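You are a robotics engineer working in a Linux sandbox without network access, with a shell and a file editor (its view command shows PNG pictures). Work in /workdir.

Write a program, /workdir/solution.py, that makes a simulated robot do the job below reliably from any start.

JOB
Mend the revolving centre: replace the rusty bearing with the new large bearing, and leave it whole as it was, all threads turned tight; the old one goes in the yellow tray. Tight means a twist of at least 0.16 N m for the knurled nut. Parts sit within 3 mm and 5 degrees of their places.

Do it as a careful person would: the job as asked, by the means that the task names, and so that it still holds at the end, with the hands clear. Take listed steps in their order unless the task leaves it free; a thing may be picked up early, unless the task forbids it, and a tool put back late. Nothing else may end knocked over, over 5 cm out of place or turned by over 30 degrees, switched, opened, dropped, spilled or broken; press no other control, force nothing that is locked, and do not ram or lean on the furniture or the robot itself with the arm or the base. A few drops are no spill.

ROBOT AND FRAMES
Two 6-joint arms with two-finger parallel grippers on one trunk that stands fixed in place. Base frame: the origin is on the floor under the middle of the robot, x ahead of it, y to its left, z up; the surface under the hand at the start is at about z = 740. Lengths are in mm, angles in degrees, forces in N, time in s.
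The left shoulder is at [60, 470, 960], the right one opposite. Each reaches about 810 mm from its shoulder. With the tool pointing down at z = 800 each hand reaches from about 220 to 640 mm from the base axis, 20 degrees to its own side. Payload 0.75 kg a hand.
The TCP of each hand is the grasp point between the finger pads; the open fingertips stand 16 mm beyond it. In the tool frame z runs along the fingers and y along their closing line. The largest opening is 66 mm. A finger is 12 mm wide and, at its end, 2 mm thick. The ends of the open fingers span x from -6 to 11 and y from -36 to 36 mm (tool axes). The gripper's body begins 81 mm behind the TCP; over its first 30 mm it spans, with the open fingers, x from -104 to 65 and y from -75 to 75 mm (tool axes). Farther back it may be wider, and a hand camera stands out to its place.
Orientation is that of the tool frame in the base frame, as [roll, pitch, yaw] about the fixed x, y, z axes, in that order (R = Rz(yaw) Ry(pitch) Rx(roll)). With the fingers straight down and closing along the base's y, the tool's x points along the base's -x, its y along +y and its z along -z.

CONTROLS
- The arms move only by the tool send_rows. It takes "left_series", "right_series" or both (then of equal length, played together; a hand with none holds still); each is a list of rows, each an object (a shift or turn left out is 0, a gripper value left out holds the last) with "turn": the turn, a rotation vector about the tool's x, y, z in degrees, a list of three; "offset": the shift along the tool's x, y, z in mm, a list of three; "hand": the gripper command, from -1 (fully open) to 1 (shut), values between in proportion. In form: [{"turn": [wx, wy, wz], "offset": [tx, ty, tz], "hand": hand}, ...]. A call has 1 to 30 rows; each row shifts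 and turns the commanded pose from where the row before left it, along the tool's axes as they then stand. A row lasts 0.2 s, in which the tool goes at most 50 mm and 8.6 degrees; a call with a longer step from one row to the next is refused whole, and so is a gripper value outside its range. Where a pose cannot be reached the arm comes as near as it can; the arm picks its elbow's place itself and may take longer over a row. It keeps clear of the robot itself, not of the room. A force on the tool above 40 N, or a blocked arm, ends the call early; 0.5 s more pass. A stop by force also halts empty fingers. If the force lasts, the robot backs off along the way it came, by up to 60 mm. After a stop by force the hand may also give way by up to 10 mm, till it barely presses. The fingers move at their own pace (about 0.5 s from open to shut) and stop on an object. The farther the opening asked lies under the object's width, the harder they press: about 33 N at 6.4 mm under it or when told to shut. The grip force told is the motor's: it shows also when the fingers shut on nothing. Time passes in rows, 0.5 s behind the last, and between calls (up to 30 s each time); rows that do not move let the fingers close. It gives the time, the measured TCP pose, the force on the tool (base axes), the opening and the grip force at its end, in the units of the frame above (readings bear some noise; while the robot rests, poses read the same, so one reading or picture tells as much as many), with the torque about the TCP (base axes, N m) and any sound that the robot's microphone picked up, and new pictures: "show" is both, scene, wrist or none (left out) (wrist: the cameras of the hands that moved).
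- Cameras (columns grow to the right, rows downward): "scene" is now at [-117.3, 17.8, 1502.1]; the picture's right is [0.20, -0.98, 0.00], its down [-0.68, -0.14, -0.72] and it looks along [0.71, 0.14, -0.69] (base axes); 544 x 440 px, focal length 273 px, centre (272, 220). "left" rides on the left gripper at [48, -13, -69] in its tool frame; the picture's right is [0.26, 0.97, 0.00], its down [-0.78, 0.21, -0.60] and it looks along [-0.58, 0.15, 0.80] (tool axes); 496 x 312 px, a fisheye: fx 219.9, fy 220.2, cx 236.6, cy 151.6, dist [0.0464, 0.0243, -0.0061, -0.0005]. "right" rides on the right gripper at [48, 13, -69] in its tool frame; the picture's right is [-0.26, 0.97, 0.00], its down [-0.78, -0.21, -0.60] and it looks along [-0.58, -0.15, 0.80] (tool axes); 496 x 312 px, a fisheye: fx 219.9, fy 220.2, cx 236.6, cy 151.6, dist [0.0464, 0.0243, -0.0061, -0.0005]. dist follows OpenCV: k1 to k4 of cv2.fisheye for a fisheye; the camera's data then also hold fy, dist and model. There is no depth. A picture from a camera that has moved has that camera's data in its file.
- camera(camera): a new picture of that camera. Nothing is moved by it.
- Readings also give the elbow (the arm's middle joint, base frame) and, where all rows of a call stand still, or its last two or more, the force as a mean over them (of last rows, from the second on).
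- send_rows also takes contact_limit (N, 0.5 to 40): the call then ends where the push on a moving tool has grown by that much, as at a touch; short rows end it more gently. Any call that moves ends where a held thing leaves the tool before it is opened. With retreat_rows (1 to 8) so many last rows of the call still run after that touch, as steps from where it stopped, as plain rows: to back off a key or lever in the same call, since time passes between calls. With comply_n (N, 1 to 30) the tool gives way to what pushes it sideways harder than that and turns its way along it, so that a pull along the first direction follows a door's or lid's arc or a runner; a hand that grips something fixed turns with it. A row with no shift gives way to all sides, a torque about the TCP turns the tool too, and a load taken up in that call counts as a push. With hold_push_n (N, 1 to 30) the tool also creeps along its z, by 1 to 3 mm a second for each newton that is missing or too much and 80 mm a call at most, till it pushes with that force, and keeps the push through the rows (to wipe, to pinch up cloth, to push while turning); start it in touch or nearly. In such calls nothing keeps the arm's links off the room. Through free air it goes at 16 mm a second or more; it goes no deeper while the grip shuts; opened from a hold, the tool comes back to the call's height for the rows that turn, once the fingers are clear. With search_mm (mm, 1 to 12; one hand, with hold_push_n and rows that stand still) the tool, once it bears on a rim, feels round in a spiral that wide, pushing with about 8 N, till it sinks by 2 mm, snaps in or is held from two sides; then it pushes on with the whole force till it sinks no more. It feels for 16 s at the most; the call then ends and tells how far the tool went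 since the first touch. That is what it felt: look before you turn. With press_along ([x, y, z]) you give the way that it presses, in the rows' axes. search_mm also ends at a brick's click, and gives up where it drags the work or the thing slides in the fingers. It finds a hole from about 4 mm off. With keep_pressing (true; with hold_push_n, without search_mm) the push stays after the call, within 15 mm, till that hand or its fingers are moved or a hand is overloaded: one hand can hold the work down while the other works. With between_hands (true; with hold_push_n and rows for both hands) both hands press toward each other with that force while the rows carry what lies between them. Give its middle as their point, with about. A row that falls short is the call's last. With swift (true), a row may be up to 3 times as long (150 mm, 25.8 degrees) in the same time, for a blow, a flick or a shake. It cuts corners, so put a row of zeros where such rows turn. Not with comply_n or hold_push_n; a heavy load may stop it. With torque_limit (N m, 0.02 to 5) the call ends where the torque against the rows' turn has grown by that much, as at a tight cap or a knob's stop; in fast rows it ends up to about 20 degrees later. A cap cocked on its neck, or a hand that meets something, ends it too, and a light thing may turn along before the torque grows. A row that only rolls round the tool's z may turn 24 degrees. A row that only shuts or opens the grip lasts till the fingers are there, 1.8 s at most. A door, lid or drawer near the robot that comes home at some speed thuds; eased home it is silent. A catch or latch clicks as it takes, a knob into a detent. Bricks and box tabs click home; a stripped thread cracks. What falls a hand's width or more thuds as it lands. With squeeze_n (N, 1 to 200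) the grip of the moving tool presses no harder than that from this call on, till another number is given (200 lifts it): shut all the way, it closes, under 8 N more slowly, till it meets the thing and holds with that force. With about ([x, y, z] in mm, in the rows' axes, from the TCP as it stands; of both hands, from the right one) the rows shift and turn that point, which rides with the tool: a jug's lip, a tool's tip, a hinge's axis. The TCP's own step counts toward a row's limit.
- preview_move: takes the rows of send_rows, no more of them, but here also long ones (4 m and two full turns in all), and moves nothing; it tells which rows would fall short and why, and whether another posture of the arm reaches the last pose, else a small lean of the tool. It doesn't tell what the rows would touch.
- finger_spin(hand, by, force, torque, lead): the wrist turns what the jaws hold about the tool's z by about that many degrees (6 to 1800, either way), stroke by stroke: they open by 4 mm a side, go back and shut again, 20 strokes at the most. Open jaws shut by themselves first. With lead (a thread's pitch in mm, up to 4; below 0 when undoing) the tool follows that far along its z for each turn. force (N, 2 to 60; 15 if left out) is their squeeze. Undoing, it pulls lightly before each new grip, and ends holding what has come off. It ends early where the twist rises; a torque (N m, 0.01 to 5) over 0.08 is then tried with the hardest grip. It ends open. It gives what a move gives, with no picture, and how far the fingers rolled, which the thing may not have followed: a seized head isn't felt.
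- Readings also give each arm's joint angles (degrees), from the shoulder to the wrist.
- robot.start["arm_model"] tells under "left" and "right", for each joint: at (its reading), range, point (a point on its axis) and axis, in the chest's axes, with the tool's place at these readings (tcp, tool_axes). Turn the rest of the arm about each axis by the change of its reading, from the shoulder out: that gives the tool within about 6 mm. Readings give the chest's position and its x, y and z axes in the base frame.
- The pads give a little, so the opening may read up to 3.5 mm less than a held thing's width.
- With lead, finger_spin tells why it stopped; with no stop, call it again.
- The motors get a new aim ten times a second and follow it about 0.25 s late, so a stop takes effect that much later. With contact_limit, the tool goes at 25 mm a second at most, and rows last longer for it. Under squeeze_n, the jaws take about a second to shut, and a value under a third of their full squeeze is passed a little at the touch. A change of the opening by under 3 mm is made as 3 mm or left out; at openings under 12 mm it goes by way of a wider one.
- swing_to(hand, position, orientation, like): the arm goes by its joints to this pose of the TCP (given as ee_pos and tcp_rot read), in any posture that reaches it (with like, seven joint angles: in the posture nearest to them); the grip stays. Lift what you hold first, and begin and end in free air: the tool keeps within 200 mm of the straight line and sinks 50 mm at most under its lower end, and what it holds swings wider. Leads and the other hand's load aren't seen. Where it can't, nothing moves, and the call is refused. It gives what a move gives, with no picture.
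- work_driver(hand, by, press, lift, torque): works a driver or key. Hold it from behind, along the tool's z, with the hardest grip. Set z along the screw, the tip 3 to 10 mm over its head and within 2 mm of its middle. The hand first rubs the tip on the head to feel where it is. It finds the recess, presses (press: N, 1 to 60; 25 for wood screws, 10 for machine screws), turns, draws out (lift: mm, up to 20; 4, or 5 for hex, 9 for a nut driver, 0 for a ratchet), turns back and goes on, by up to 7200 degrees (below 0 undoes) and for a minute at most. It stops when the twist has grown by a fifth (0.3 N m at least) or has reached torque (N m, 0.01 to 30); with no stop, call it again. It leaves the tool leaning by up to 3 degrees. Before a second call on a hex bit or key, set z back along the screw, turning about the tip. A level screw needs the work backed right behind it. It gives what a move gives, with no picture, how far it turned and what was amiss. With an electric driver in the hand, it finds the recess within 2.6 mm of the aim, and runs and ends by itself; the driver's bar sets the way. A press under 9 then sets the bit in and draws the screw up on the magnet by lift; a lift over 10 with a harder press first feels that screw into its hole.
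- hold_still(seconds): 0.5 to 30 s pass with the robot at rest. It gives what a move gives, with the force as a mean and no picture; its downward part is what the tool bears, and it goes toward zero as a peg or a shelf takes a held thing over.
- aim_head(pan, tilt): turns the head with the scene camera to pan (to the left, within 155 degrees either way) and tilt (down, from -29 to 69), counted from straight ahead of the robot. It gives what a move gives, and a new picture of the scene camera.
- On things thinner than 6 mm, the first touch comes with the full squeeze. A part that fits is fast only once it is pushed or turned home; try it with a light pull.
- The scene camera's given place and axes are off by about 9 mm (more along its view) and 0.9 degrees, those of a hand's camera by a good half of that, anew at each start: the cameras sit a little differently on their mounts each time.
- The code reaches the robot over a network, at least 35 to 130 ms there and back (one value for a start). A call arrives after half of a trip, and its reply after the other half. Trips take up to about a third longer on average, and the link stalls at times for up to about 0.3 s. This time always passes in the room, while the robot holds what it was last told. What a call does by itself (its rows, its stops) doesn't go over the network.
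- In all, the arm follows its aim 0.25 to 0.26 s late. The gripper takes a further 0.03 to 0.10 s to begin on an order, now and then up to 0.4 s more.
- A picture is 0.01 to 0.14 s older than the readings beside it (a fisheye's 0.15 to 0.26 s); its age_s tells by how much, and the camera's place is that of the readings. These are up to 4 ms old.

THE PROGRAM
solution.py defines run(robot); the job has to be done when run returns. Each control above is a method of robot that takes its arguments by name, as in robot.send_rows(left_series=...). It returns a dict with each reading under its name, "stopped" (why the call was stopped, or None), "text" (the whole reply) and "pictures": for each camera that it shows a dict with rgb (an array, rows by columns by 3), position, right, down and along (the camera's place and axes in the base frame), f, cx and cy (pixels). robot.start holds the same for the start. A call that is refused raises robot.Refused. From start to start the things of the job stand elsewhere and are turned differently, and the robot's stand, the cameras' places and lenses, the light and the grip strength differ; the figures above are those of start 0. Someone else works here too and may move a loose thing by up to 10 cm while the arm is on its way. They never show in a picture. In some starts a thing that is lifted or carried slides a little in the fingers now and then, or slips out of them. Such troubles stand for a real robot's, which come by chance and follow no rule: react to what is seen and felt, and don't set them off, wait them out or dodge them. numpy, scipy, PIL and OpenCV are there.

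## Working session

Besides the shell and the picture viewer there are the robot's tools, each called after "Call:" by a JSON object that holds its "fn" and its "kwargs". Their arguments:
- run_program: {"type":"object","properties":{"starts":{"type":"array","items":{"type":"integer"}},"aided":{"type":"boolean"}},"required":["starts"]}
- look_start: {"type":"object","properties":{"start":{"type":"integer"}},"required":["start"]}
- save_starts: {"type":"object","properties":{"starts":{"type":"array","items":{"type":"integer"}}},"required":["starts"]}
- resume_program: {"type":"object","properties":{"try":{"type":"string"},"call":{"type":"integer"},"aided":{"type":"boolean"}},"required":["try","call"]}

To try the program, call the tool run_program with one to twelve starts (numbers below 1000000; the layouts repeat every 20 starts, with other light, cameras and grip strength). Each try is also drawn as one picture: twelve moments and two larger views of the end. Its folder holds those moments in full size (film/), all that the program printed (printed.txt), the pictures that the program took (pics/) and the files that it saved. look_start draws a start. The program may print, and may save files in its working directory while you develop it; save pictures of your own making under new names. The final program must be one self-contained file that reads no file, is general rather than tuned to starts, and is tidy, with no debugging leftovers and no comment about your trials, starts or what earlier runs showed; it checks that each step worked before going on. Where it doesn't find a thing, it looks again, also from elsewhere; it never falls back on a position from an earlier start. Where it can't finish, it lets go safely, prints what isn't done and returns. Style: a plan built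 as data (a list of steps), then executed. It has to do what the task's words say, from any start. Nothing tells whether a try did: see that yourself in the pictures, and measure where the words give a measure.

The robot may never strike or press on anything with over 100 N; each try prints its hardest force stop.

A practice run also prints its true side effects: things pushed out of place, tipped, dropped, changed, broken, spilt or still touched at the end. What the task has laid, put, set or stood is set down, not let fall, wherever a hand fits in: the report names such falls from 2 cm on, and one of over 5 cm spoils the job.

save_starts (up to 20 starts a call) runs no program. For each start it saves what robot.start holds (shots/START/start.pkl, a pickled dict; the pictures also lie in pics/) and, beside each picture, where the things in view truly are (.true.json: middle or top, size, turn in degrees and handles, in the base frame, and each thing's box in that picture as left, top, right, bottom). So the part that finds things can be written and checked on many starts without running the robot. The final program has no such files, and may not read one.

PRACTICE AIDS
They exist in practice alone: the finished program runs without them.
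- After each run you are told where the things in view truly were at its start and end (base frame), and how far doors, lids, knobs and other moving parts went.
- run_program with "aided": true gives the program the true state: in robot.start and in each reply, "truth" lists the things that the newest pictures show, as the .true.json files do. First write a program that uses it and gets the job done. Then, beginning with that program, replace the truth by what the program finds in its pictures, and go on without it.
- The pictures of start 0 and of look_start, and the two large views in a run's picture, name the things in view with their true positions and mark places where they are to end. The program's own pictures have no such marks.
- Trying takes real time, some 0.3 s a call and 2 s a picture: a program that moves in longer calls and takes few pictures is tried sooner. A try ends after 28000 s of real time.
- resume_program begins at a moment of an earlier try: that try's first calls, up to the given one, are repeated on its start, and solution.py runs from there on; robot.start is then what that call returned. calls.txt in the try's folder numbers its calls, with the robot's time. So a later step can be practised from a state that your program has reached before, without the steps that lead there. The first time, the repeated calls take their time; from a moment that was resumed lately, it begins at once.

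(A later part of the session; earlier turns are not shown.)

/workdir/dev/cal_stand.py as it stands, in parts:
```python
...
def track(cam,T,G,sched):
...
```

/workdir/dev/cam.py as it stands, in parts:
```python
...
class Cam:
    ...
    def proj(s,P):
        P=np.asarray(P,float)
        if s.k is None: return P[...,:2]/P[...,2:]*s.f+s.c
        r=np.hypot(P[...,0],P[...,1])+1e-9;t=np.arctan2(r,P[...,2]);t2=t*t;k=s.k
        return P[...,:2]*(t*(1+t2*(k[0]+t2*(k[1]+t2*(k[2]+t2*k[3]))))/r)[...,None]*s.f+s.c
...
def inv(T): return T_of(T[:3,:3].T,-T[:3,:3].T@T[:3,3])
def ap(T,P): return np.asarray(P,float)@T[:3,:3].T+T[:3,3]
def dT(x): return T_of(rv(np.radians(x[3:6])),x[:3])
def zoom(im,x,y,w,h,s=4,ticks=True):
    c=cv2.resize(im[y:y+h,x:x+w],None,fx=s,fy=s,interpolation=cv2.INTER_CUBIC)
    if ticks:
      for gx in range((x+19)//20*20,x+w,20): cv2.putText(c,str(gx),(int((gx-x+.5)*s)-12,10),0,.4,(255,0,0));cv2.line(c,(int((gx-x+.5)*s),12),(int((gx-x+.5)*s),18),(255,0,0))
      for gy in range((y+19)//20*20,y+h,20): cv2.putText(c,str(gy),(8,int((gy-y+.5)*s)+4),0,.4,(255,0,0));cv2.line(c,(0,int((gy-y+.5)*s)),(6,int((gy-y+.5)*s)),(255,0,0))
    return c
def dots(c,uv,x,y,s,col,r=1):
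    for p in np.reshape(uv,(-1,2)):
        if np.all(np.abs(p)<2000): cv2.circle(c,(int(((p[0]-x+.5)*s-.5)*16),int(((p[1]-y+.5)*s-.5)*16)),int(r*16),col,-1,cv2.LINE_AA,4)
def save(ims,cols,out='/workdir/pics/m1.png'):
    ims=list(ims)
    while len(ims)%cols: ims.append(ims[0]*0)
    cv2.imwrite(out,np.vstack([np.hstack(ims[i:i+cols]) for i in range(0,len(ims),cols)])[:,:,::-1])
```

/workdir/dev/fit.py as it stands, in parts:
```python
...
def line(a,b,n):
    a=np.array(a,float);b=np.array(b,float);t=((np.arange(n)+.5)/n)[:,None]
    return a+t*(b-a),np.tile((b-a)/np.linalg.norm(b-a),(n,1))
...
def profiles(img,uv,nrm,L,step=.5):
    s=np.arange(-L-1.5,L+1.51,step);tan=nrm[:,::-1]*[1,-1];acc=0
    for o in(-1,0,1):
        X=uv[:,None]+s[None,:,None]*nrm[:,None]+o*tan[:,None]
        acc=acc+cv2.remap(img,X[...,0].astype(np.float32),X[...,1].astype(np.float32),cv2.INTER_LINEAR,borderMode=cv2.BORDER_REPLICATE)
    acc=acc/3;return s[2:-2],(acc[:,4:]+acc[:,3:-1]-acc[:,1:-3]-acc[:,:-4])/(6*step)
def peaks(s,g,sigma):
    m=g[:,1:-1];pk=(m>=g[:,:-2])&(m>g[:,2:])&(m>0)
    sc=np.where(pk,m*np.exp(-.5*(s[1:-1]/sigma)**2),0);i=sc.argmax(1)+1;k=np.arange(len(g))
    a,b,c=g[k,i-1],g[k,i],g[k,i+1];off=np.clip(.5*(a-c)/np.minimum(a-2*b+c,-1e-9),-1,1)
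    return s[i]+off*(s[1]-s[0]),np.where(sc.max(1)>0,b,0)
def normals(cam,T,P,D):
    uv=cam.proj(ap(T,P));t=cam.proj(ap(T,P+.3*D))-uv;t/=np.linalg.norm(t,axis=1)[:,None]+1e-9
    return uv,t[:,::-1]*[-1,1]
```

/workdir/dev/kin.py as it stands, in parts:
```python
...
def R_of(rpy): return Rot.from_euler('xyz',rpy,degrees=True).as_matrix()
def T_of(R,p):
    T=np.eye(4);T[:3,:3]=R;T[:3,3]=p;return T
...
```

View /workdir/pics/m1.png

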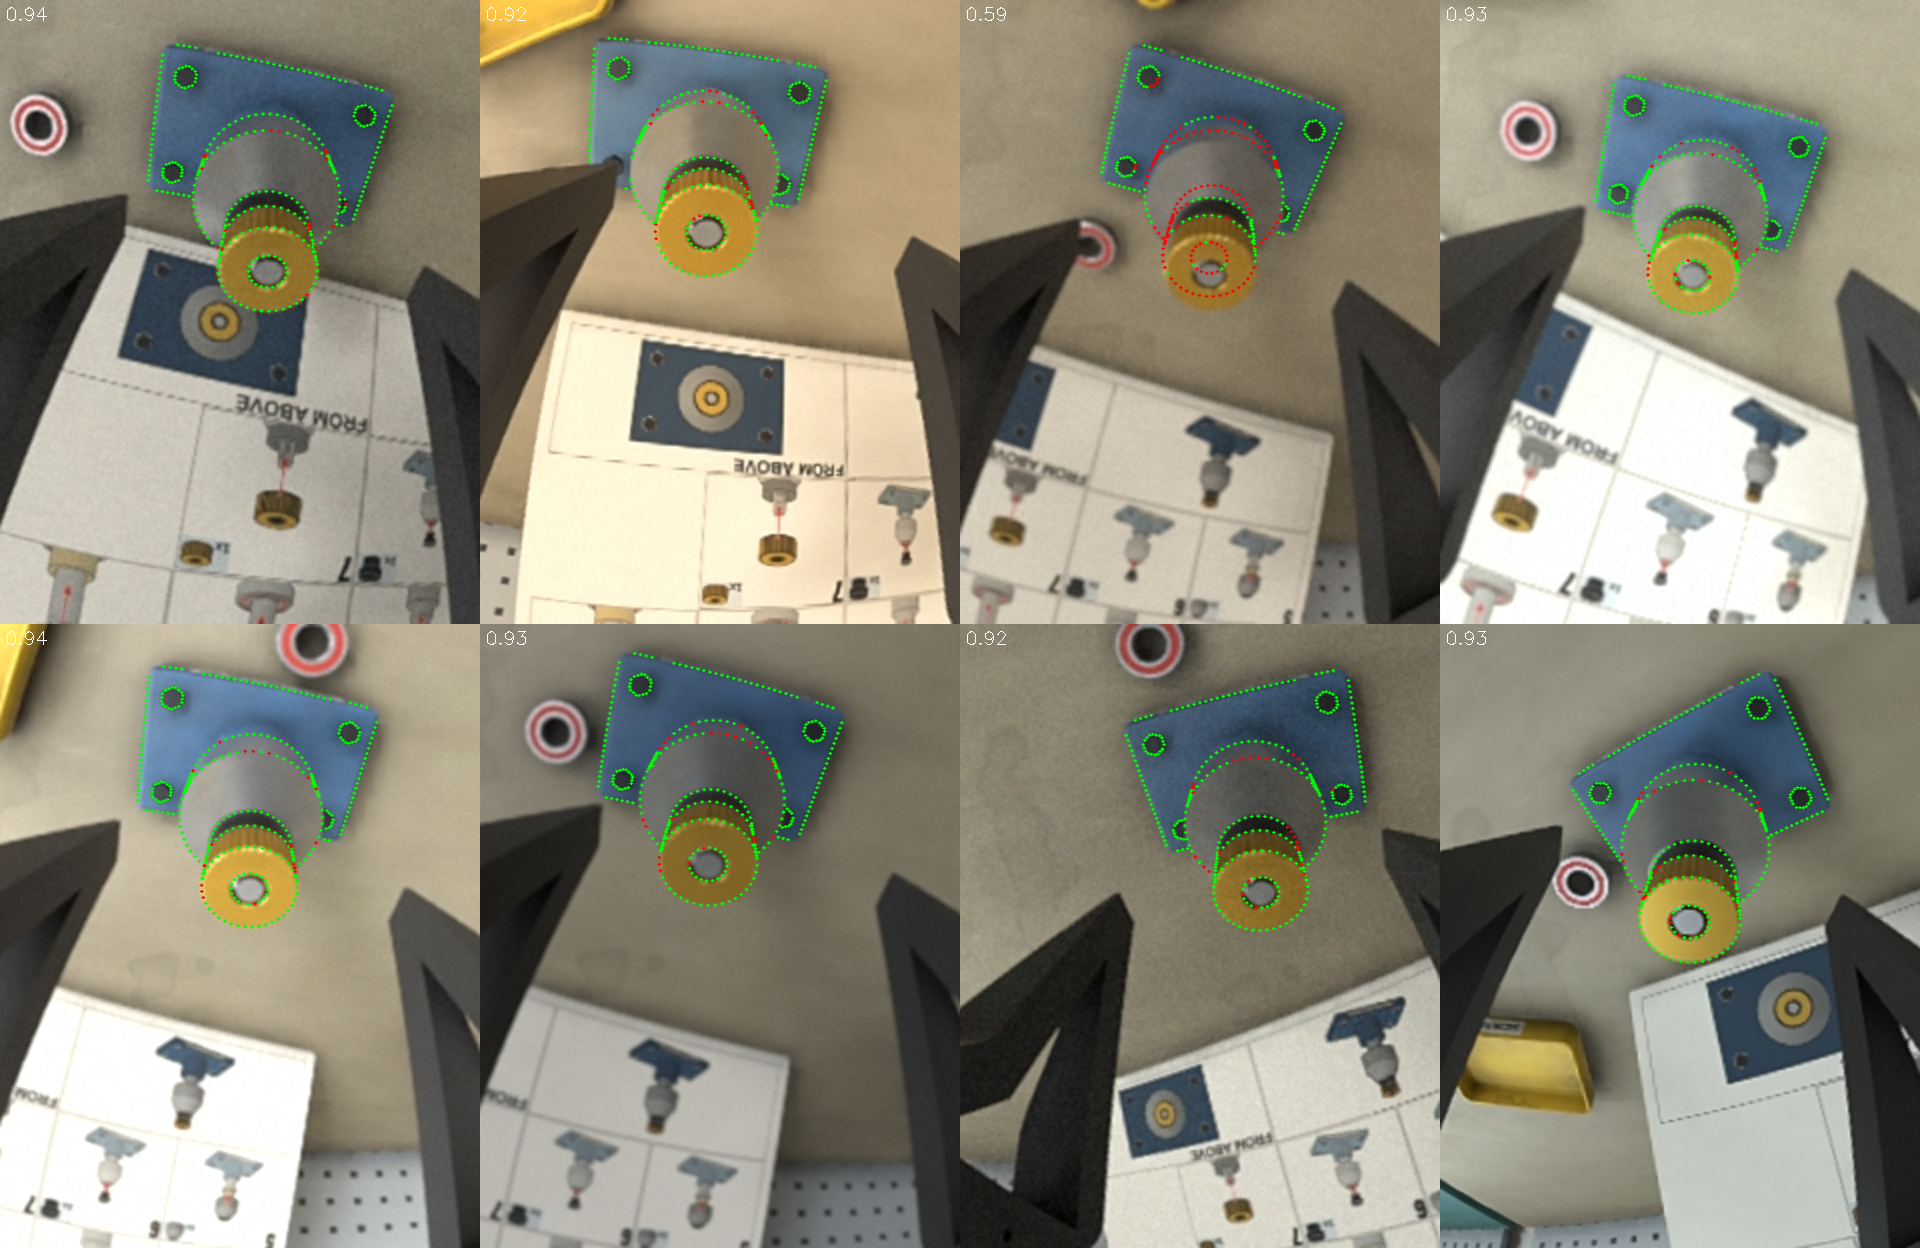

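```bash
cd /workdir; cat > dev/an1.py <<'EOF'
import sys;sys.path.insert(0,'/workdir/dev')
from cal_stand import *
G,V=pickle.load(open('dev/standfit.pkl','rb'))
for v in V:
    if v['inf']['score']<.8:
        best=(v['T'],v['inf'])
        for ax in(3,4):
          for a in(-6,-3,3,6):
            x=np.zeros(6);x[ax]=a;T,inf=track(v['cam'],v['T']@dT(x),G,(10,8,6,4,3,3))
            if inf['score']>best[1]['score']:best=(T,inf)
        v['T'],v['inf']=best
pickle.dump((G,V),open('dev/standfit.pkl','wb'))
for s in(0,1,2,9):
    st=pickle.load(open(f'shots/{s}/start.pkl','rb'))
    print(s)
    for v in V:
        if v['s']!=s:continue
        h=v['l']['hand'];K=Kin(st,h);r=v['l']['read'];q=np.array(r[h+'_joint angles'])[J]
        Tr=T_of(R_of(r[h+'_tcp_rot']),r[h+'_ee_pos']);M=inv(Tr)@v['cam'].T
        Tt=T_of(np.eye(3),v['O'])@inv(v['T'])@inv(M)
        print(round(v['inf']['score'],2),q,'dp',Tt[:3,3]-Tr[:3,3],'dr',np.degrees(Rot.from_matrix(Tt[:3,:3]@Tr[:3,:3].T).as_rotvec()),'dq',K.ik(Tt,q)-K.ik(Tr,q))
EOF
python3 dev/an1.py
```

```text
0
0.96 [37.8 39.3 51.6  0.2 90.7 37.8] dp [-1.67 -3.33 -1.92] dr [ 0.37 -1.74 -2.38] dq [ 0.92 -0.92  2.   -1.4  -2.23 -1.41]
0.94 [35.8 50.  38.8  0.1 92.9 35.9] dp [-2.04 -3.12 -2.51] dr [ 0.37 -1.72 -2.36] dq [ 0.86 -1.53  3.36 -1.35 -3.01 -1.48]
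0.93 [35.4 50.3 39.2  0.  92.6 -4.8] dp [-1.85 -2.87 -2.38] dr [ 0.44 -1.94 -2.44] dq [ 0.89 -1.69  3.63 -1.53 -3.28 -1.49]
0.94 [35.  39.1 60.7  0.  82.8 -5.1] dp [-1.61 -2.62 -2.18] dr [ 0.4  -1.85 -2.57] dq [ 0.89 -0.95  2.1  -1.48 -2.44 -1.39]
0.93 [34.6 35.5 77.5  0.  69.4 -5.5] dp [-1.95 -2.64 -2.57] dr [ 0.42 -1.86 -2.9 ] dq [ 0.98 -0.67  1.73 -1.6  -2.35 -1.25]
0.91 [40.  37.  73.2  0.1 71.2 39.8] dp [-2.53 -4.5  -2.22] dr [ 0.19 -1.57 -2.82] dq [ 1.04 -0.4   1.17 -1.27 -1.86 -1.31]
0.81 [ 49.4  31.3  99.5 -38.4  37.3  77.7] dp [-5.12 -9.25 -1.02] dr [ 0.55 -0.87 -3.36] dq [ 1.25  0.16  0.34 -1.74 -1.08 -0.52]
0.83 [ 32.9  24.5 111.8  13.6  16.2 -19.2] dp [-3.19 -5.12 -1.19] dr [ 1.14 -2.22 -2.68] dq [ 1.23 -0.01  0.8  -3.06 -2.08  0.53]
0.93 [33.9 28.2 76.4  0.  76.8 -6.1] dp [-2.41 -2.6  -1.48] dr [ 0.53 -2.05 -2.46] dq [ 1.09 -1.01  1.97 -1.67 -2.37 -0.9 ]
0.9 [ 33.1  45.   46.9   0.   89.4 -46.8] dp [-1.19 -2.02 -1.89] dr [ 0.39 -2.12 -2.39] dq [ 0.79 -1.64  3.38 -1.51 -3.32 -1.48]
0.95 [37.6 48.7 40.2  0.  92.7 67.5] dp [-1.81 -3.79 -2.23] dr [ 0.23 -1.6  -2.46] dq [ 0.85 -1.16  2.6  -1.2  -2.58 -1.59]
1
0.95 [41.4 29.5 68.4  0.  83.6 41.4] dp [8.18 6.77 2.12] dr [ 5.02  0.7  -5.1 ] dq [ 0.23  3.3  -5.77 -3.57  6.19 -4.66]
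0.92 [38.9 37.8 61.1  0.1 82.8 39.1] dp [7.72 6.16 0.99] dr [ 4.98  0.95 -5.02] dq [ 0.3   3.88 -6.95 -3.56  6.81 -4.48]
0.92 [38.4 37.9 60.9  0.  82.7 -1.6] dp [5.63 3.13 0.58] dr [ 4.88  1.02 -5.1 ] dq [ 0.65  3.95 -7.   -3.42  6.77 -4.22]
0.94 [38.3 30.1 75.8  0.  76.4 -1.7] dp [6.04 3.28 0.62] dr [ 4.83  1.13 -5.48] dq [ 0.66  3.26 -5.46 -3.45  5.98 -4.12]
0.92 [38.1 28.1 90.1  0.  64.1 -1.9] dp [5.66 3.25 0.33] dr [ 4.7   1.32 -6.06] dq [ 0.66  2.75 -4.61 -3.45  5.71 -3.98]
0.92 [44.  30.1 85.3  0.  66.1 43.9] dp [8.41 6.45 0.9 ] dr [ 4.9   0.79 -5.98] dq [ 0.13  2.67 -4.66 -3.48  5.83 -4.59]
0.9 [ 54.8  26.8 107.5 -42.3  37.2  87.1] dp [14.44  1.69  5.89] dr [ 6.61 -1.55 -4.47] dq [-0.16  1.63 -3.59 -1.64  4.8  -6.79]
0.86 [ 37.5  18.9 121.3   6.9  11.8  -9.1] dp [-0.16 -4.82 -4.78] dr [ 5.05  1.09 -7.21] dq [ 0.54  1.81 -3.72 -2.53  6.02 -4.86]
0.93 [37.5 20.4 88.8  0.  72.1 -2.4] dp [6.04 3.49 1.48] dr [ 4.9   1.18 -5.48] dq [ 0.71  2.88 -4.65 -3.5   5.6  -3.84]
0.93 [ 36.2  34.2  66.2  -0.1  81.2 -43.9] dp [2.39 1.85 1.01] dr [ 4.83  1.38 -5.06] dq [ 0.97  3.32 -5.8  -3.3   6.35 -3.76]
0.93 [40.8 37.  61.4  0.1 83.  70.9] dp [8.04 9.18 1.14] dr [ 5.07  0.83 -5.14] dq [ 0.03  3.37 -6.03 -3.6   6.46 -4.86]
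2
0.94 [45.4 38.1 53.7 -0.1 89.7 45.5] dp [-12.17  -2.91   6.14] dr [-0.19 -2.07  3.4 ] dq [ 1.68 -3.16  4.38 -1.31 -2.72  5.17]
0.95 [42.9 47.3 43.7  0.  90.5 43.2] dp [-11.16  -2.67   5.25] dr [-0.16 -2.02  3.54] dq [ 1.44 -3.8   6.04 -1.22 -3.76  5.06]
0.92 [42.5 47.3 44.7  0.  90.   2.5] dp [-7.38  3.82  5.34] dr [ 0.19 -2.26  3.46] dq [ 0.81 -4.2   6.75 -1.59 -4.01  4.41]
0.92 [42.4 36.9 64.4  0.  81.   2.4] dp [-7.76  4.57  5.58] dr [ 0.13 -2.3   3.27] dq [ 0.82 -3.43  4.91 -1.58 -3.03  4.47]
0.9 [42.4 33.8 80.6  0.  67.8  2.3] dp [-8.75  5.23  5.22] dr [ 0.14 -2.29  3.04] dq [ 0.91 -3.18  4.54 -1.73 -2.87  4.73]
0.93 [47.9 36.7 73.5  0.  70.9 47.5] dp [-13.39  -2.75   4.84] dr [-0.43 -1.94  2.97] dq [ 1.82 -2.73  3.91 -1.24 -2.73  5.25]
0.8 [ 58.6  33.1  96.4 -38.6  43.   85.6] dp [-20.01  -6.99   0.12] dr [-2.93 -0.57  1.01] dq [ 2.43 -1.5   3.06 -1.86 -2.11  6.49]
0.84 [ 43.5  23.3 113.9  -6.6  15.    9.5] dp [-13.9    3.79   1.87] dr [-1.75 -0.37  1.94] dq [ 1.11 -2.12  4.04 -4.61 -3.17  7.75]
0.94 [42.8 26.5 78.9  0.1 75.9  2.5] dp [-8.36  4.92  5.62] dr [ 0.15 -2.22  3.29] dq [ 0.94 -3.11  3.94 -1.66 -2.28  4.71]
0.89 [ 40.4  42.   52.4   0.1  87.  -39.7] dp [-0.38  7.57  6.06] dr [ 0.35 -2.68  3.53] dq [ 0.15 -3.21  4.64 -1.99 -3.17  3.91]
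0.94 [44.8 46.8 43.7  0.1 90.8 74.6] dp [-11.15  -8.73   5.05] dr [-0.49 -2.03  3.47] dq [ 1.84 -2.56  3.78 -1.08 -2.94  5.36]
9
0.97 [54.9 48.9 34.2  0.2 98.5 54.8] dp [-9.53 -0.23  8.98] dr [ 0.69 -1.41  1.09] dq [ 1.07 -4.03  5.8  -0.77 -3.14 -0.09]
0.92 [ 51.8  60.9  18.5   0.1 102.1  52.2] dp [-9.24  0.56  8.2 ] dr [ 0.57 -1.49  0.98] dq [ 1.05 -6.96 12.04 -0.84 -6.44 -0.02]
0.93 [ 51.6  60.6  20.7   0.  101.6  11.6] dp [-5.32 -4.69  8.41] dr [ 0.74 -1.27  0.98] dq [ 0.32 -7.32 12.62 -0.57 -6.67 -0.68]
0.95 [52.  43.4 53.   0.  86.1 11.9] dp [-5.45 -5.08  8.17] dr [ 0.73 -1.28  1.24] dq [ 0.35 -3.52  4.8  -0.6  -2.65 -0.8 ]
0.96 [52.7 38.9 71.6  0.  71.8 12.5] dp [-6.18 -5.52  7.85] dr [ 0.8  -1.31  1.38] dq [ 0.42 -3.2   4.17 -0.63 -2.41 -0.73]
0.92 [57.7 44.7 59.3  0.1 77.7 57.5] dp [-10.42   0.06   8.04] dr [ 0.74 -1.31  1.4 ] dq [ 1.22 -2.87  3.73 -0.75 -2.17  0.02]
0.81 [ 68.4  41.1  81.7 -35.3  53.2  88.5] dp [-16.3    1.59   3.25] dr [ 0.58 -0.68  2.  ] dq [ 1.88 -1.85  3.14 -1.45 -1.59  1.67]
0.9 [ 56.5  27.3 106.7 -23.8  20.7  36.6] dp [-11.22  -6.34   3.83] dr [ 0.6  -0.88  1.97] dq [ 0.58 -2.34  3.83 -2.43 -2.53  1.24]
0.94 [53.5 32.1 70.  -0.2 79.6 13.7] dp [-6.16 -5.86  8.93] dr [ 0.78 -1.31  1.35] dq [ 0.42 -3.21  3.68 -0.62 -1.89 -0.78]
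0.95 [ 49.9  49.2  39.4   0.   92.6 -30. ] dp [ 1.07 -6.16  8.38] dr [ 0.64 -1.1   1.19] dq [-0.33 -2.99  3.99 -0.44 -2.2  -1.52]
```

```bash
cd /workdir; cat > dev/an2.py <<'EOF'
import sys;sys.path.insert(0,'/workdir/dev')
from cal_stand import *
G,V=pickle.load(open('dev/standfit.pkl','rb'))
def mount(h):
    s=1 if h=='left' else -1
    right=np.array([.256*s,.9667,0]);al=np.array([-.5765,.1527*s,.8027])
    return T_of(Rot.from_matrix(np.c_[right,np.cross(al,right),al]).as_matrix(),[47.8,-12.6*s,-69.5])
def grav(K,q):
    T,Jm=K.fk(q,True);ax=Jm[3:].T
    w=T[:3,3]-T[:3,2]*110
    return np.array([(Jm[2,j]*57.3+np.cross(ax[j],w-T[:3,3])[2]) for j in range(6)])/500
for mode in(0,1,2):
  print('mode',mode)
  for s in(0,1,2,3,4,8,9,11):
    st=pickle.load(open(f'shots/{s}/start.pkl','rb'));W=[v for v in V if v['s']==s];h=W[0]['l']['hand'];K=Kin(st,h);M=mount(h)
    Q=[K.ik(v['cam'].T@inv(M),np.array(v['l']['read'][h+'_joint angles'])[J]) for v in W];GG=[grav(K,q) for q in Q]
    def res(x,full=True):
        r=[]
        for v,q,g in zip(W,Q,GG):
            T=K.fk(q+x[:6]+x[18:24]*g*(mode>=1))
            O=T_of(np.eye(3),v['O'])
            T=O@dT(x[6:12]*[1,1,1,mode>=2,mode>=2,mode>=2])@inv(O)@T@dT(x[12:18])
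            Tt=O@inv(v['T'])@inv(M)
            r.append(np.r_[Tt[:3,3]-T[:3,3],np.degrees(Rot.from_matrix(Tt[:3,:3]@T[:3,:3].T).as_rotvec())])
        r=np.array(r)
        return np.r_[(r/[.3,.3,.3,.15,.15,.15]).ravel(),x[:6]/3,x[6:9]/20,x[9:12]/1,x[12:15]/4,x[15:18]/.5,x[18:]/2] if full else r
    x=least_squares(res,np.zeros(24)).x;print(s,'rms',res(x,False).std(0),'dq',x[:6],'B',x[6:12] if mode>1 else x[6:9],'M',x[12:18],x[18:] if mode else '')
EOF
python3 dev/an2.py
```

```text
mode 0
0 rms [0.31 0.29 0.3  0.08 0.12 0.1 ] dq [-0.03  0.02 -0.22 -1.36 -1.27 -2.28] B [-8.29 -4.36 -2.85] M [ 1.07 -0.07  0.26 -0.15  0.2   0.06] 
1 rms [0.24 0.25 0.46 0.06 0.16 0.09] dq [ 0.79  0.25 -0.44 -3.48  4.05 -3.73] B [ 8.87 -4.35 -2.58] M [-4.77 -0.57 -2.59  0.07  0.    0.1 ] 
2 rms [0.36 0.23 0.43 0.04 0.06 0.08] dq [ 0.16 -0.36  0.67 -1.52 -2.32  3.66] B [-6.86 -3.38 -1.74] M [11.51  2.75 -7.31 -0.16  0.49 -0.1 ] 
3 rms [0.31 0.22 0.38 0.08 0.07 0.09] dq [-1.49 -0.4   0.62  4.34 -0.37 -3.  ] B [-0.22  1.31 -1.33] M [ 7.38 -2.37 -8.26 -0.64  0.26  0.08] 
4 rms [0.38 0.27 0.48 0.03 0.08 0.08] dq [ 0.64  0.2  -0.39 -2.39 -1.09 -1.49] B [-6.93 -2.42 -2.52] M [ 3.6   2.15 -2.92 -0.47  0.07  0.04] 
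8 rms [0.37 0.27 0.45 0.1  0.09 0.12] dq [ 0.35 -0.12  0.33 -1.77  0.94  2.41] B [ 3.59 -2.34 -2.45] M [-0.07  2.25 -4.36 -0.5  -0.21 -0.07] 
9 rms [0.3  0.22 0.42 0.05 0.07 0.05] dq [ 0.2  -0.33  0.41 -0.71 -1.25 -0.91] B [-2.99  0.92 -2.23] M [ 9.22 -3.11 -9.43 -0.15 -0.17 -0.03] 
11 rms [0.41 0.21 0.46 0.04 0.15 0.11] dq [-0.41 -0.06 -0.08  1.09  1.14 -2.81] B [ 2.93  0.89 -2.04] M [ 5.84  1.87 -4.   -0.08  0.05  0.08] 
mode 1
0 rms [0.31 0.28 0.23 0.08 0.11 0.1 ] dq [-0.04 -0.15  0.42 -1.38 -1.24 -2.29] B [-8.62 -4.3  -2.15] M [ 1.04 -0.08  1.04 -0.14  0.22  0.06] [-0.   -0.21  1.29 -1.86  0.07  0.  ]
1 rms [0.25 0.23 0.3  0.08 0.09 0.09] dq [ 0.82  1.19 -0.17 -3.52  4.   -3.68] B [ 7.04 -2.66  2.18] M [-4.98 -0.67 -0.42  0.09 -0.02  0.1 ] [ 0.    0.3   1.54 -2.4   0.1   0.  ]
2 rms [0.36 0.23 0.31 0.06 0.07 0.09] dq [ 0.18 -0.13  1.44 -1.55 -2.31  3.69] B [-7.67 -2.45  0.51] M [11.44  2.65 -6.03 -0.14  0.52 -0.1 ] [-0.   -0.06  1.92 -0.69  0.58 -0.  ]
3 rms [0.31 0.21 0.2  0.05 0.08 0.1 ] dq [-1.49 -0.5   1.43  4.27 -0.26 -2.97] B [-1.54  2.14 -0.42] M [ 7.27 -2.43 -7.32 -0.6   0.33  0.08] [-0.   -0.36  2.22 -0.21  1.18  0.  ]
4 rms [0.33 0.25 0.21 0.06 0.07 0.1 ] dq [ 0.68  0.56  0.13 -2.45 -0.96 -1.44] B [-9.11 -0.3   0.07] M [ 3.36  2.03 -0.93 -0.43  0.13  0.04] [ 0.   -0.16  2.24 -0.16  0.74  0.  ]
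8 rms [0.35 0.27 0.25 0.06 0.07 0.12] dq [ 0.37  0.58  0.54 -1.83  1.    2.46] B [ 0.81 -0.18  0.69] M [-0.38  2.12 -2.26 -0.47 -0.16 -0.07] [-0.    0.1   1.77  0.72  1.66 -0.  ]
9 rms [0.29 0.21 0.36 0.05 0.07 0.04] dq [ 0.17 -0.74  1.27 -0.78 -1.17 -0.94] B [-3.28  1.48 -2.37] M [ 9.18 -3.14 -8.72 -0.21 -0.16 -0.03] [-0.   -0.27  1.43 -2.48  0.3   0.  ]
11 rms [0.42 0.24 0.3  0.04 0.12 0.11] dq [-0.4   0.01  0.85  1.    1.2  -2.79] B [ 2.28  1.43 -0.14] M [ 5.75  1.79 -2.63 -0.02  0.07  0.08] [ 0.   -0.13  2.1  -2.44  0.71  0.  ]
mode 2
0 rms [0.29 0.17 0.2  0.04 0.09 0.1 ] dq [ 0.22 -1.31  0.93 -1.44 -1.14 -2.19] B [-10.31  -1.   -11.28   0.37   0.89   0.14] M [ 1.   -0.09  1.66 -0.28  0.1   0.06] [-0.   -0.37  2.11 -0.53  0.47  0.  ]
1 rms [0.25 0.15 0.27 0.05 0.07 0.09] dq [ 0.78 -0.35  0.26 -3.54  4.16 -3.61] B [ 3.38 -0.91 -9.16  0.66  1.   -0.12] M [-5.04 -0.66 -0.01 -0.   -0.15  0.1 ] [-0.    0.06  2.19 -1.08  0.37  0.  ]
2 rms [0.34 0.2  0.29 0.05 0.09 0.09] dq [ 0.3  -1.15  1.74 -1.56 -2.22  3.69] B [-9.15  0.33 -7.64  0.56  0.63  0.11] M [11.38  2.66 -5.58 -0.14  0.43 -0.1 ] [-0.   -0.18  2.39  0.21  0.6  -0.  ]
3 rms [0.29 0.2  0.19 0.05 0.09 0.1 ] dq [-1.41 -1.15  1.51  4.29 -0.2  -3.01] B [-2.38  4.03 -5.54  0.37  0.4   0.12] M [ 7.24 -2.41 -7.23 -0.57  0.29  0.08] [ 0.   -0.43  2.31  0.21  1.08  0.  ]
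4 rms [0.31 0.22 0.21 0.05 0.08 0.1 ] dq [ 0.73 -0.24  0.36 -2.46 -0.87 -1.44] B [-10.28   1.14  -5.19   0.38   0.45   0.05] M [ 3.32  2.05 -0.72 -0.44  0.07  0.04] [ 0.   -0.31  2.56  0.41  0.87  0.  ]
8 rms [0.3  0.24 0.2  0.05 0.04 0.11] dq [ 0.17 -0.36  0.49 -1.71  1.12  2.24] B [-1.63  1.36 -6.03  0.71  0.42 -0.02] M [-0.49  2.18 -2.49 -0.29 -0.18 -0.06] [ 0.   -0.07  1.74  0.86  0.37 -0.  ]
9 rms [0.26 0.14 0.34 0.04 0.07 0.04] dq [ 0.3  -1.57  1.74 -0.85 -1.05 -0.87] B [-4.38 -0.74 -9.25 -0.46  0.57 -0.04] M [ 9.13 -3.11 -7.99 -0.14 -0.3  -0.02] [-0.   -0.36  2.21 -1.81 -0.06  0.  ]
11 rms [0.39 0.21 0.29 0.04 0.13 0.11] dq [-0.43 -1.17  1.15  1.    1.28 -2.81] B [-0.3   4.01 -9.86  0.78  0.66 -0.01] M [ 5.69  1.8  -2.11 -0.01 -0.02  0.08] [-0.   -0.24  2.57 -1.25  0.72  0.  ]
```

```bash
cd /workdir
python3 - <<'EOF'
import sys;sys.path.insert(0,'dev')
from cam import *
import pickle
d=pickle.load(open('runs/004_start1/log.pkl','rb'))['log']
g=lambda im:(255*(im/255.)**.55).astype(np.uint8)
save([zoom(g(d[i]['pic']['rgb']),60,60,320,250,3) for i in (16,1,2,3)],2)
EOF
```

```text
(no output)
```

View /workdir/pics/m1.png

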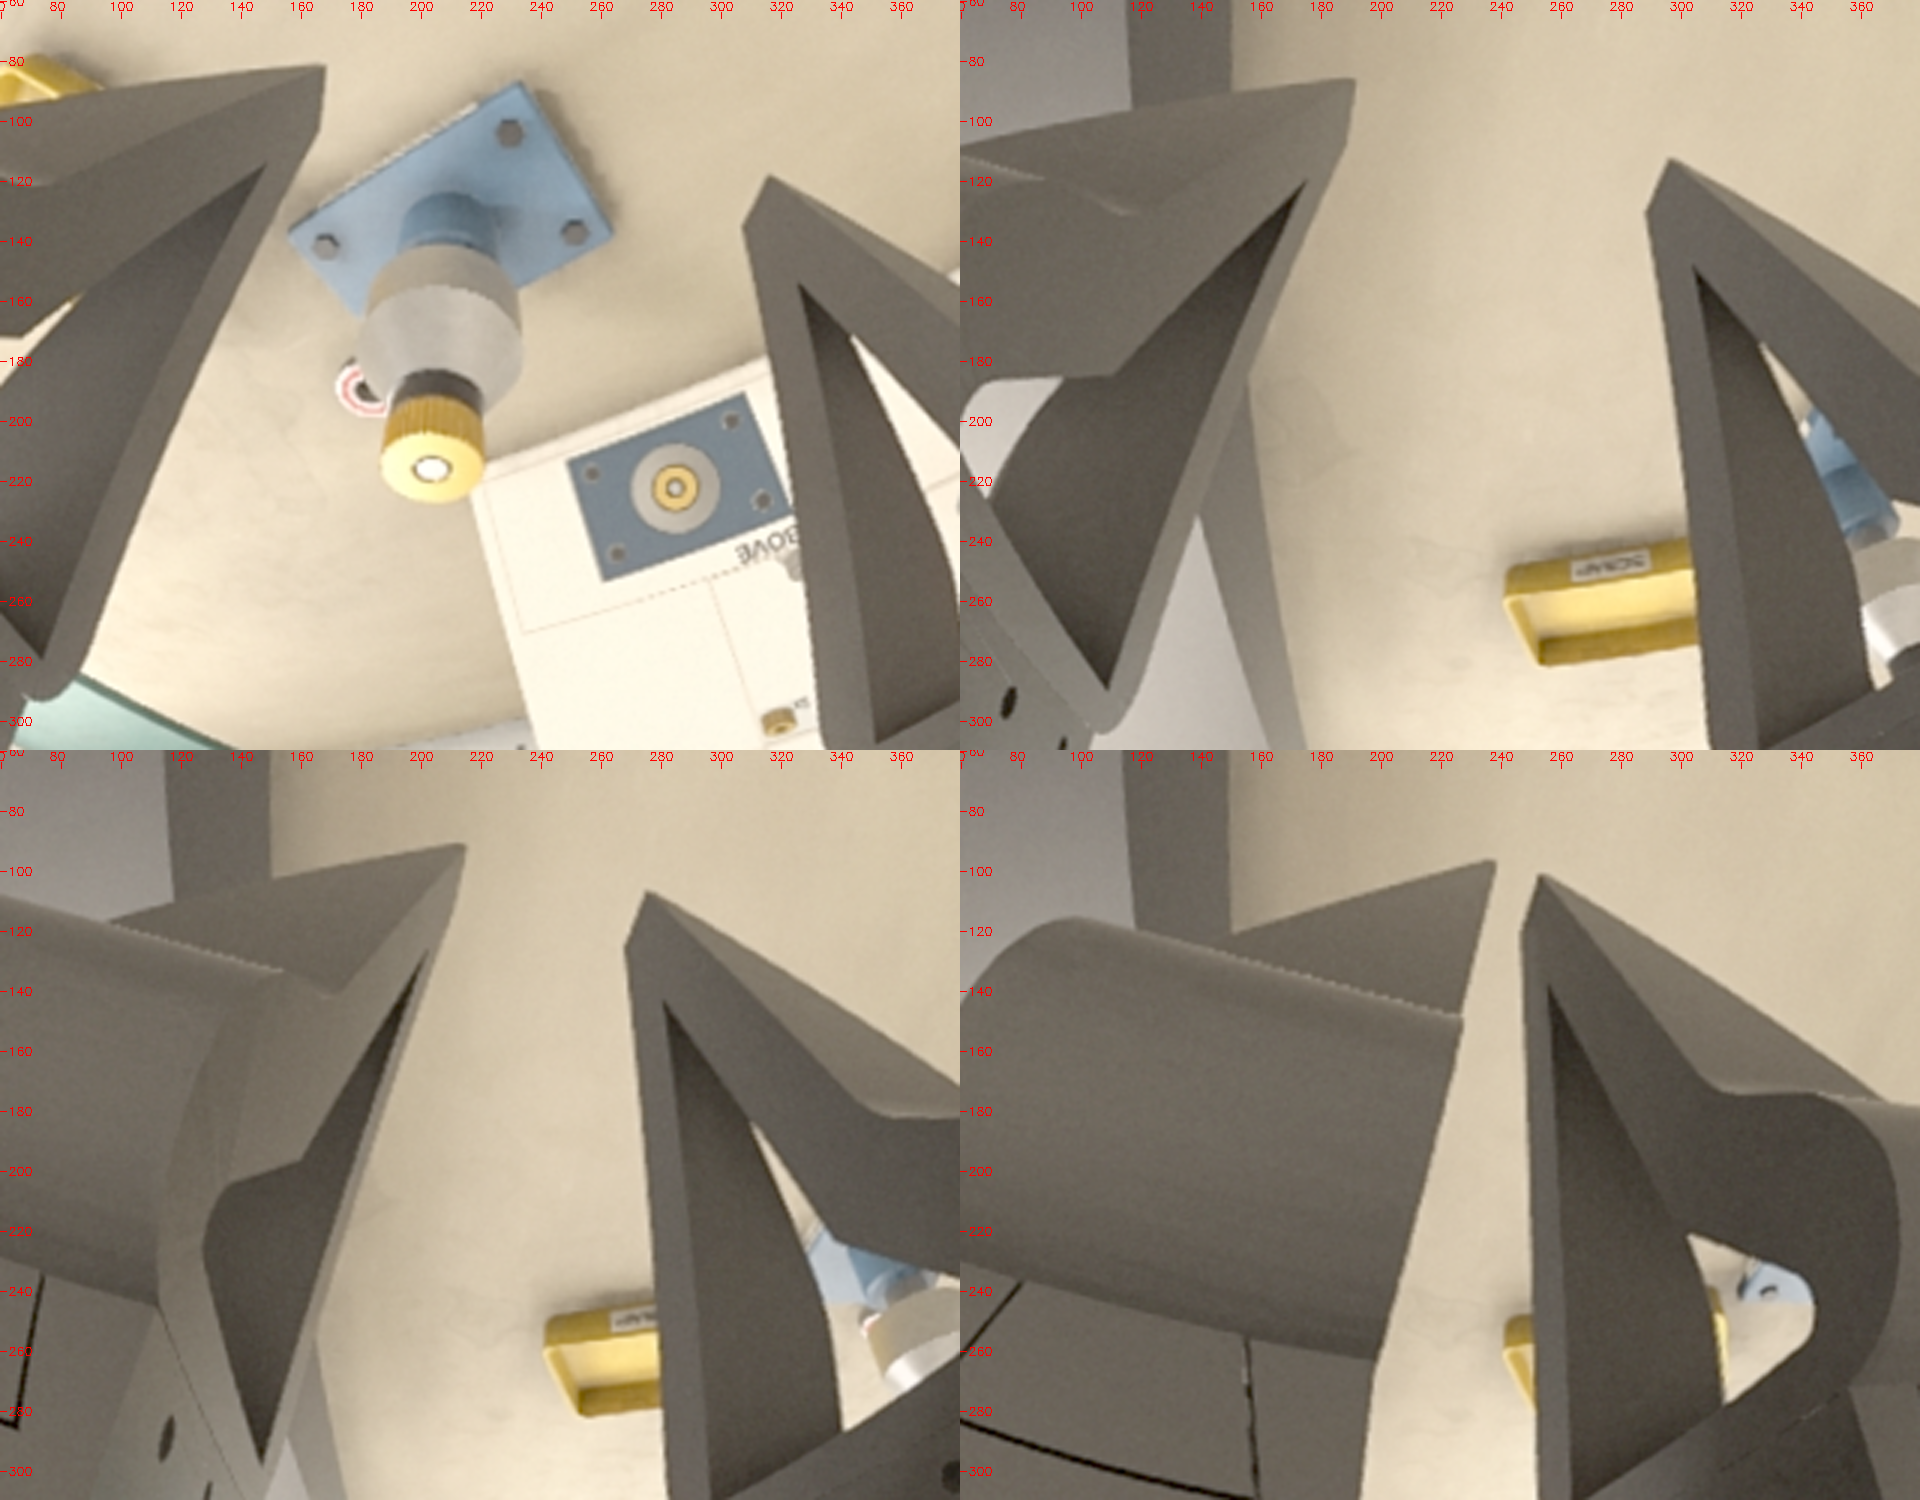

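```bash
cd /workdir; cat > dev/cal_finger.py <<'EOF'
import sys;sys.path.insert(0,'/workdir/dev')
from fit import *
import pickle
np.set_printoptions(precision=2,suppress=True,linewidth=160)
def mount(h):
    s=1 if h=='left' else -1
    right=np.array([.256*s,.9667,0]);al=np.array([-.5765,.1527*s,.8027])
    return T_of(Rot.from_matrix(np.c_[right,np.cross(al,right),al]).as_matrix(),[47.8,-12.6*s,-69.5])
F0=dict(xa=6,xb=-6,y0=0,xc=-12,yc=0,t0=1.5,xd=14,yd=16,xa2=6)
def fmodel(F,op):
    E=[]
    for s in(1,-1):
        y=op/2+F['y0']
        for a,b,n,pol in (([F['xa']-1.5,y,16],[F['xb']+1.5,y,16],10,1),([F['xb']+(F['xc']-F['xb'])*.04,y+F['yc']*.04,14],[F['xc'],y+F['yc'],-34],36,1),([F['xd'],y+F['yd'],-10],[F['xa2']+(F['xd']-F['xa2'])*2/26,y+F['t0']+(F['yd']-F['t0'])*2/26,14],24,1)):
            P,D=line(np.array(a)*[1,s,1],np.array(b)*[1,s,1],n);E.append((P,D*s))
    return [np.concatenate(x) for x in zip(*E)]
def ftrack(pics,h,F,x,sched,prior):
    for L in sched:
        obs=[]
        for cam,op in pics:
            P,D=fmodel(F,op);T=inv(dT(x)@mount(h));uv,n=normals(cam,T,P,D);s,g=profiles(cam.img,uv,n,L);d,w=peaks(s,np.maximum(g.mean(2),0),L*.7)
            obs.append((cam,op,uv+d[:,None]*n,n,np.clip(w/8,0,1)*(w>2)*(uv[:,1]<308)))
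        f=lambda x,F=F:np.concatenate([((c.proj(ap(inv(dT(x)@mount(h)),fmodel(F,op)[0]))-t)*n).sum(1) for c,op,t,n,w in obs]);w=np.concatenate([o[4] for o in obs])
        for it in range(4):
            r=f(x);Jm=np.array([(f(x+e*1e-3)-r)/1e-3 for e in np.eye(6)]).T;W=w/(1+(r/(L*.25))**2)**2*.5
            x=x-np.linalg.solve(Jm.T@(Jm*W[:,None])+np.diag(prior[1]**-2.),Jm.T@(W*r)+(x-prior[0])/prior[1]**2)
    return x,f,w,obs
if __name__=='__main__':
    KM={0:[1.0,-.08,1,-.2,.15,.06],1:[-5,-.66,-.4,.05,-.05,.1],2:[11.4,2.66,-6,-.14,.47,-.1],3:[7.25,-2.4,-7.3,-.6,.3,.08],4:[3.35,2.05,-.9,-.43,.1,.04],8:[-.4,2.15,-2.3,-.4,-.16,-.07],9:[9.15,-3.1,-8.4,-.18,-.22,-.03],11:[5.7,1.8,-2.4,0,.03,.08]}
    S=[]
    for s in KM:
        D=pickle.load(open(f'/workdir/runs/004_start{s}/log.pkl','rb'))['log'];h=D[-1]['hand'];pics=[]
        for l in [l for l in D if l['hand']==h and l['tag']=='finger'][1:3]+[D[8],D[14],D[16]]:
            c=Cam(l['pic']);c.img=cv2.GaussianBlur(c.rgb.astype(np.float32),(0,0),.6);pics.append((c,l['read'][h+'_opening']))
        S.append(dict(s=s,h=h,pics=pics,x=np.array(KM[s]),prior=(np.array(KM[s]),np.array([.3,.3,5,.2,.2,.1]))))
    # start from hand-picked corners
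    c=S[1]['pics'][0][0];T=inv(dT(S[1]['x'])@mount('left'))
    def tri(obs,s):
        r=least_squares(lambda p:np.concatenate([c.proj(ap(T,p+[0,s*op/2,0]))-u for op,u in obs]),np.array([0,0,10.]));return r.x
    print('A',tri([(66,(168,81.5)),(46,(191.5,86)),(26,(215,91)),(5.9,(238.5,96.5))],-1),tri([(66,(316,118)),(46,(296,112.5)),(26,(275,106.5)),(5.9,(253,101))],1))
    print('B',tri([(66,(166,103)),(46,(188,108))],-1),tri([(66,(307,135.5)),(46,(288,130)),(26,(267.5,125)),(5.9,(246.5,120))],1))
    print('W',tri([(66,(148,114)),(46,(175,120)),(26,(202,126))],-1),tri([(66,(326,154)),(46,(304,148)),(26,(281,143)),(5.9,(256,137))],1))
    print('Wb',tri([(66,(74,280)),(46,(109,290)),(26,(147,298))],-1))
    print('K',tri([(46,(117,131)),(26,(170,141))],-1),tri([(26,(353,181)),(5.9,(314,173))],1))
    F=dict(F0);names=list(F)
    for rnd in range(8):
        H=np.eye(len(names))*.01;b=np.zeros(len(names));f0=np.array([F[k] for k in names],float);sc=[]
        for v in S:
            L=[20,14,10,6,4,3,3,3][rnd]
            v['x'],f,w,v['obs']=ftrack(v['pics'],v['h'],F,v['x'],(L,),(v['prior'][0],v['prior'][1]*(.1 if rnd<3 else 1)))
            g=lambda z:f(v['x']+z[:6],dict(zip(names,f0+z[6:])));n=6+len(names);r=g(np.zeros(n));Jm=np.array([(g(e*1e-4)-r)/1e-4 for e in np.eye(n)]).T
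            W=w/(1+(r/(L*.3))**2)**2*.5;A=Jm.T@(Jm*W[:,None]);B=Jm.T@(W*r);pr=v['prior'][1]*(.1 if rnd<3 else 1);A[:6,:6]+=np.diag(pr**-2.);B[:6]+=(v['x']-v['prior'][0])/pr**2
            Sx=A[6:,:6]@np.linalg.inv(A[:6,:6]);H+=A[6:,6:]-Sx@A[:6,6:];b+=B[6:]-Sx@B[:6];sc.append(((np.abs(r)<.7)&(w>0)).mean())
        F=dict(zip(names,f0-np.linalg.solve(H,b)));print({k:round(float(x),2) for k,x in F.items()},np.array(sc))
    for v in S:
        x=ftrack(v['pics'],v['h'],F,v['x'],(3,3),(np.zeros(6),np.array([9,9,9,.4,.4,.4])))[0]
        print(v['s'],v['prior'][0],v['x'],x)
    out=[]
    for v in (S[1],S[6]):
        for c,op in v['pics'][:3]:
            im=zoom(c.rgb,60,40,320,270,2,False);dots(im,c.proj(ap(inv(dT(v['x'])@mount(v['h'])),fmodel(F,op)[0])),60,40,2,(255,0,0));out.append(im)
    save(out,3)
EOF
python3 dev/cal_finger.py
```

```text
A [ 8.75 -0.48 16.17] [ 8.7  -0.11 15.74]
B [-1.56 -0.36 16.24] [-0.92 -0.2  15.87]
W [ 2.35 -2.15 -2.55] [ 2.38  1.8  -2.16]
Wb [-18.05  -7.5  -55.24]
K [ 19.68  -6.1  -38.85] [ 19.44   5.81 -38.97]
{'xa': -4.85, 'xb': -2.14, 'y0': 0.59, 'xc': -16.48, 'yc': 2.55, 't0': 1.49, 'xd': 12.92, 'yd': 13.39, 'xa2': 8.19} [0.18 0.17 0.13 0.17 0.14 0.16 0.14 0.15]
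{'xa': -0.56, 'xb': -1.02, 'y0': 0.09, 'xc': -19.48, 'yc': 4.97, 't0': 2.06, 'xd': 13.07, 'yd': 13.57, 'xa2': 8.01} [0.62 0.65 0.58 0.57 0.6  0.62 0.57 0.24]
{'xa': 1.38, 'xb': -0.71, 'y0': -0.08, 'xc': -19.98, 'yc': 5.48, 't0': 2.2, 'xd': 13.09, 'yd': 13.67, 'xa2': 7.99} [0.78 0.8  0.71 0.75 0.65 0.83 0.82 0.13]
{'xa': 1.36, 'xb': 0.28, 'y0': -0.38, 'xc': -18.09, 'yc': 5.1, 't0': 1.15, 'xd': 13.01, 'yd': 12.45, 'xa2': 7.83} [0.8  0.8  0.84 0.8  0.81 0.83 0.83 0.78]
{'xa': 1.88, 'xb': 0.42, 'y0': -0.42, 'xc': -17.86, 'yc': 5.05, 't0': 1.0, 'xd': 12.95, 'yd': 12.28, 'xa2': 7.76} [0.83 0.82 0.86 0.81 0.84 0.84 0.86 0.81]
{'xa': 1.95, 'xb': 0.44, 'y0': -0.41, 'xc': -17.84, 'yc': 5.03, 't0': 1.0, 'xd': 12.95, 'yd': 12.26, 'xa2': 7.73} [0.83 0.81 0.84 0.8  0.85 0.83 0.85 0.77]
{'xa': 1.97, 'xb': 0.44, 'y0': -0.41, 'xc': -17.85, 'yc': 5.03, 't0': 1.0, 'xd': 12.95, 'yd': 12.27, 'xa2': 7.73} [0.83 0.81 0.84 0.8  0.85 0.84 0.86 0.79]
{'xa': 1.97, 'xb': 0.44, 'y0': -0.41, 'xc': -17.86, 'yc': 5.03, 't0': 1.0, 'xd': 12.96, 'yd': 12.27, 'xa2': 7.73} [0.83 0.81 0.84 0.8  0.85 0.83 0.86 0.79]
0 [ 1.   -0.08  1.   -0.2   0.15  0.06] [ 0.99 -0.08 -0.64 -0.24  0.13  0.01] [ 0.97 -0.1  -0.58 -0.29  0.07 -0.06]
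1 [-5.   -0.66 -0.4   0.05 -0.05  0.1 ] [-4.83 -0.54 -4.81 -0.01 -0.1   0.13] [-4.82 -0.53 -4.81 -0.02 -0.12  0.15]
2 [11.4   2.66 -6.   -0.14  0.47 -0.1 ] [11.2   3.07 -8.3  -0.11  0.48 -0.15] [11.17  3.07 -8.17 -0.1   0.32 -0.17]
3 [ 7.25 -2.4  -7.3  -0.6   0.3   0.08] [ 7.1  -2.43 -9.49 -0.59  0.32  0.06] [ 7.1  -2.44 -9.45 -0.52  0.25  0.06]
4 [ 3.35  2.05 -0.9  -0.43  0.1   0.04] [ 3.37  2.53 -4.1  -0.37  0.1  -0.05] [ 3.36  2.51 -4.07 -0.36  0.07 -0.12]
8 [-0.4   2.15 -2.3  -0.4  -0.16 -0.07] [-0.28  2.32 -4.68 -0.46 -0.16  0.03] [-0.25  2.39 -4.76 -0.27 -0.12  0.22]
9 [ 9.15 -3.1  -8.4  -0.18 -0.22 -0.03] [  9.07  -2.94 -10.93  -0.26  -0.19   0.09] [  9.04  -2.76 -10.89  -0.07  -0.08   0.4 ]
11 [ 5.7   1.8  -2.4   0.    0.03  0.08] [ 5.83  2.52 -5.64  0.22  0.04 -0.15] [ 5.78  2.3  -5.62  0.02  0.02 -0.62]
```

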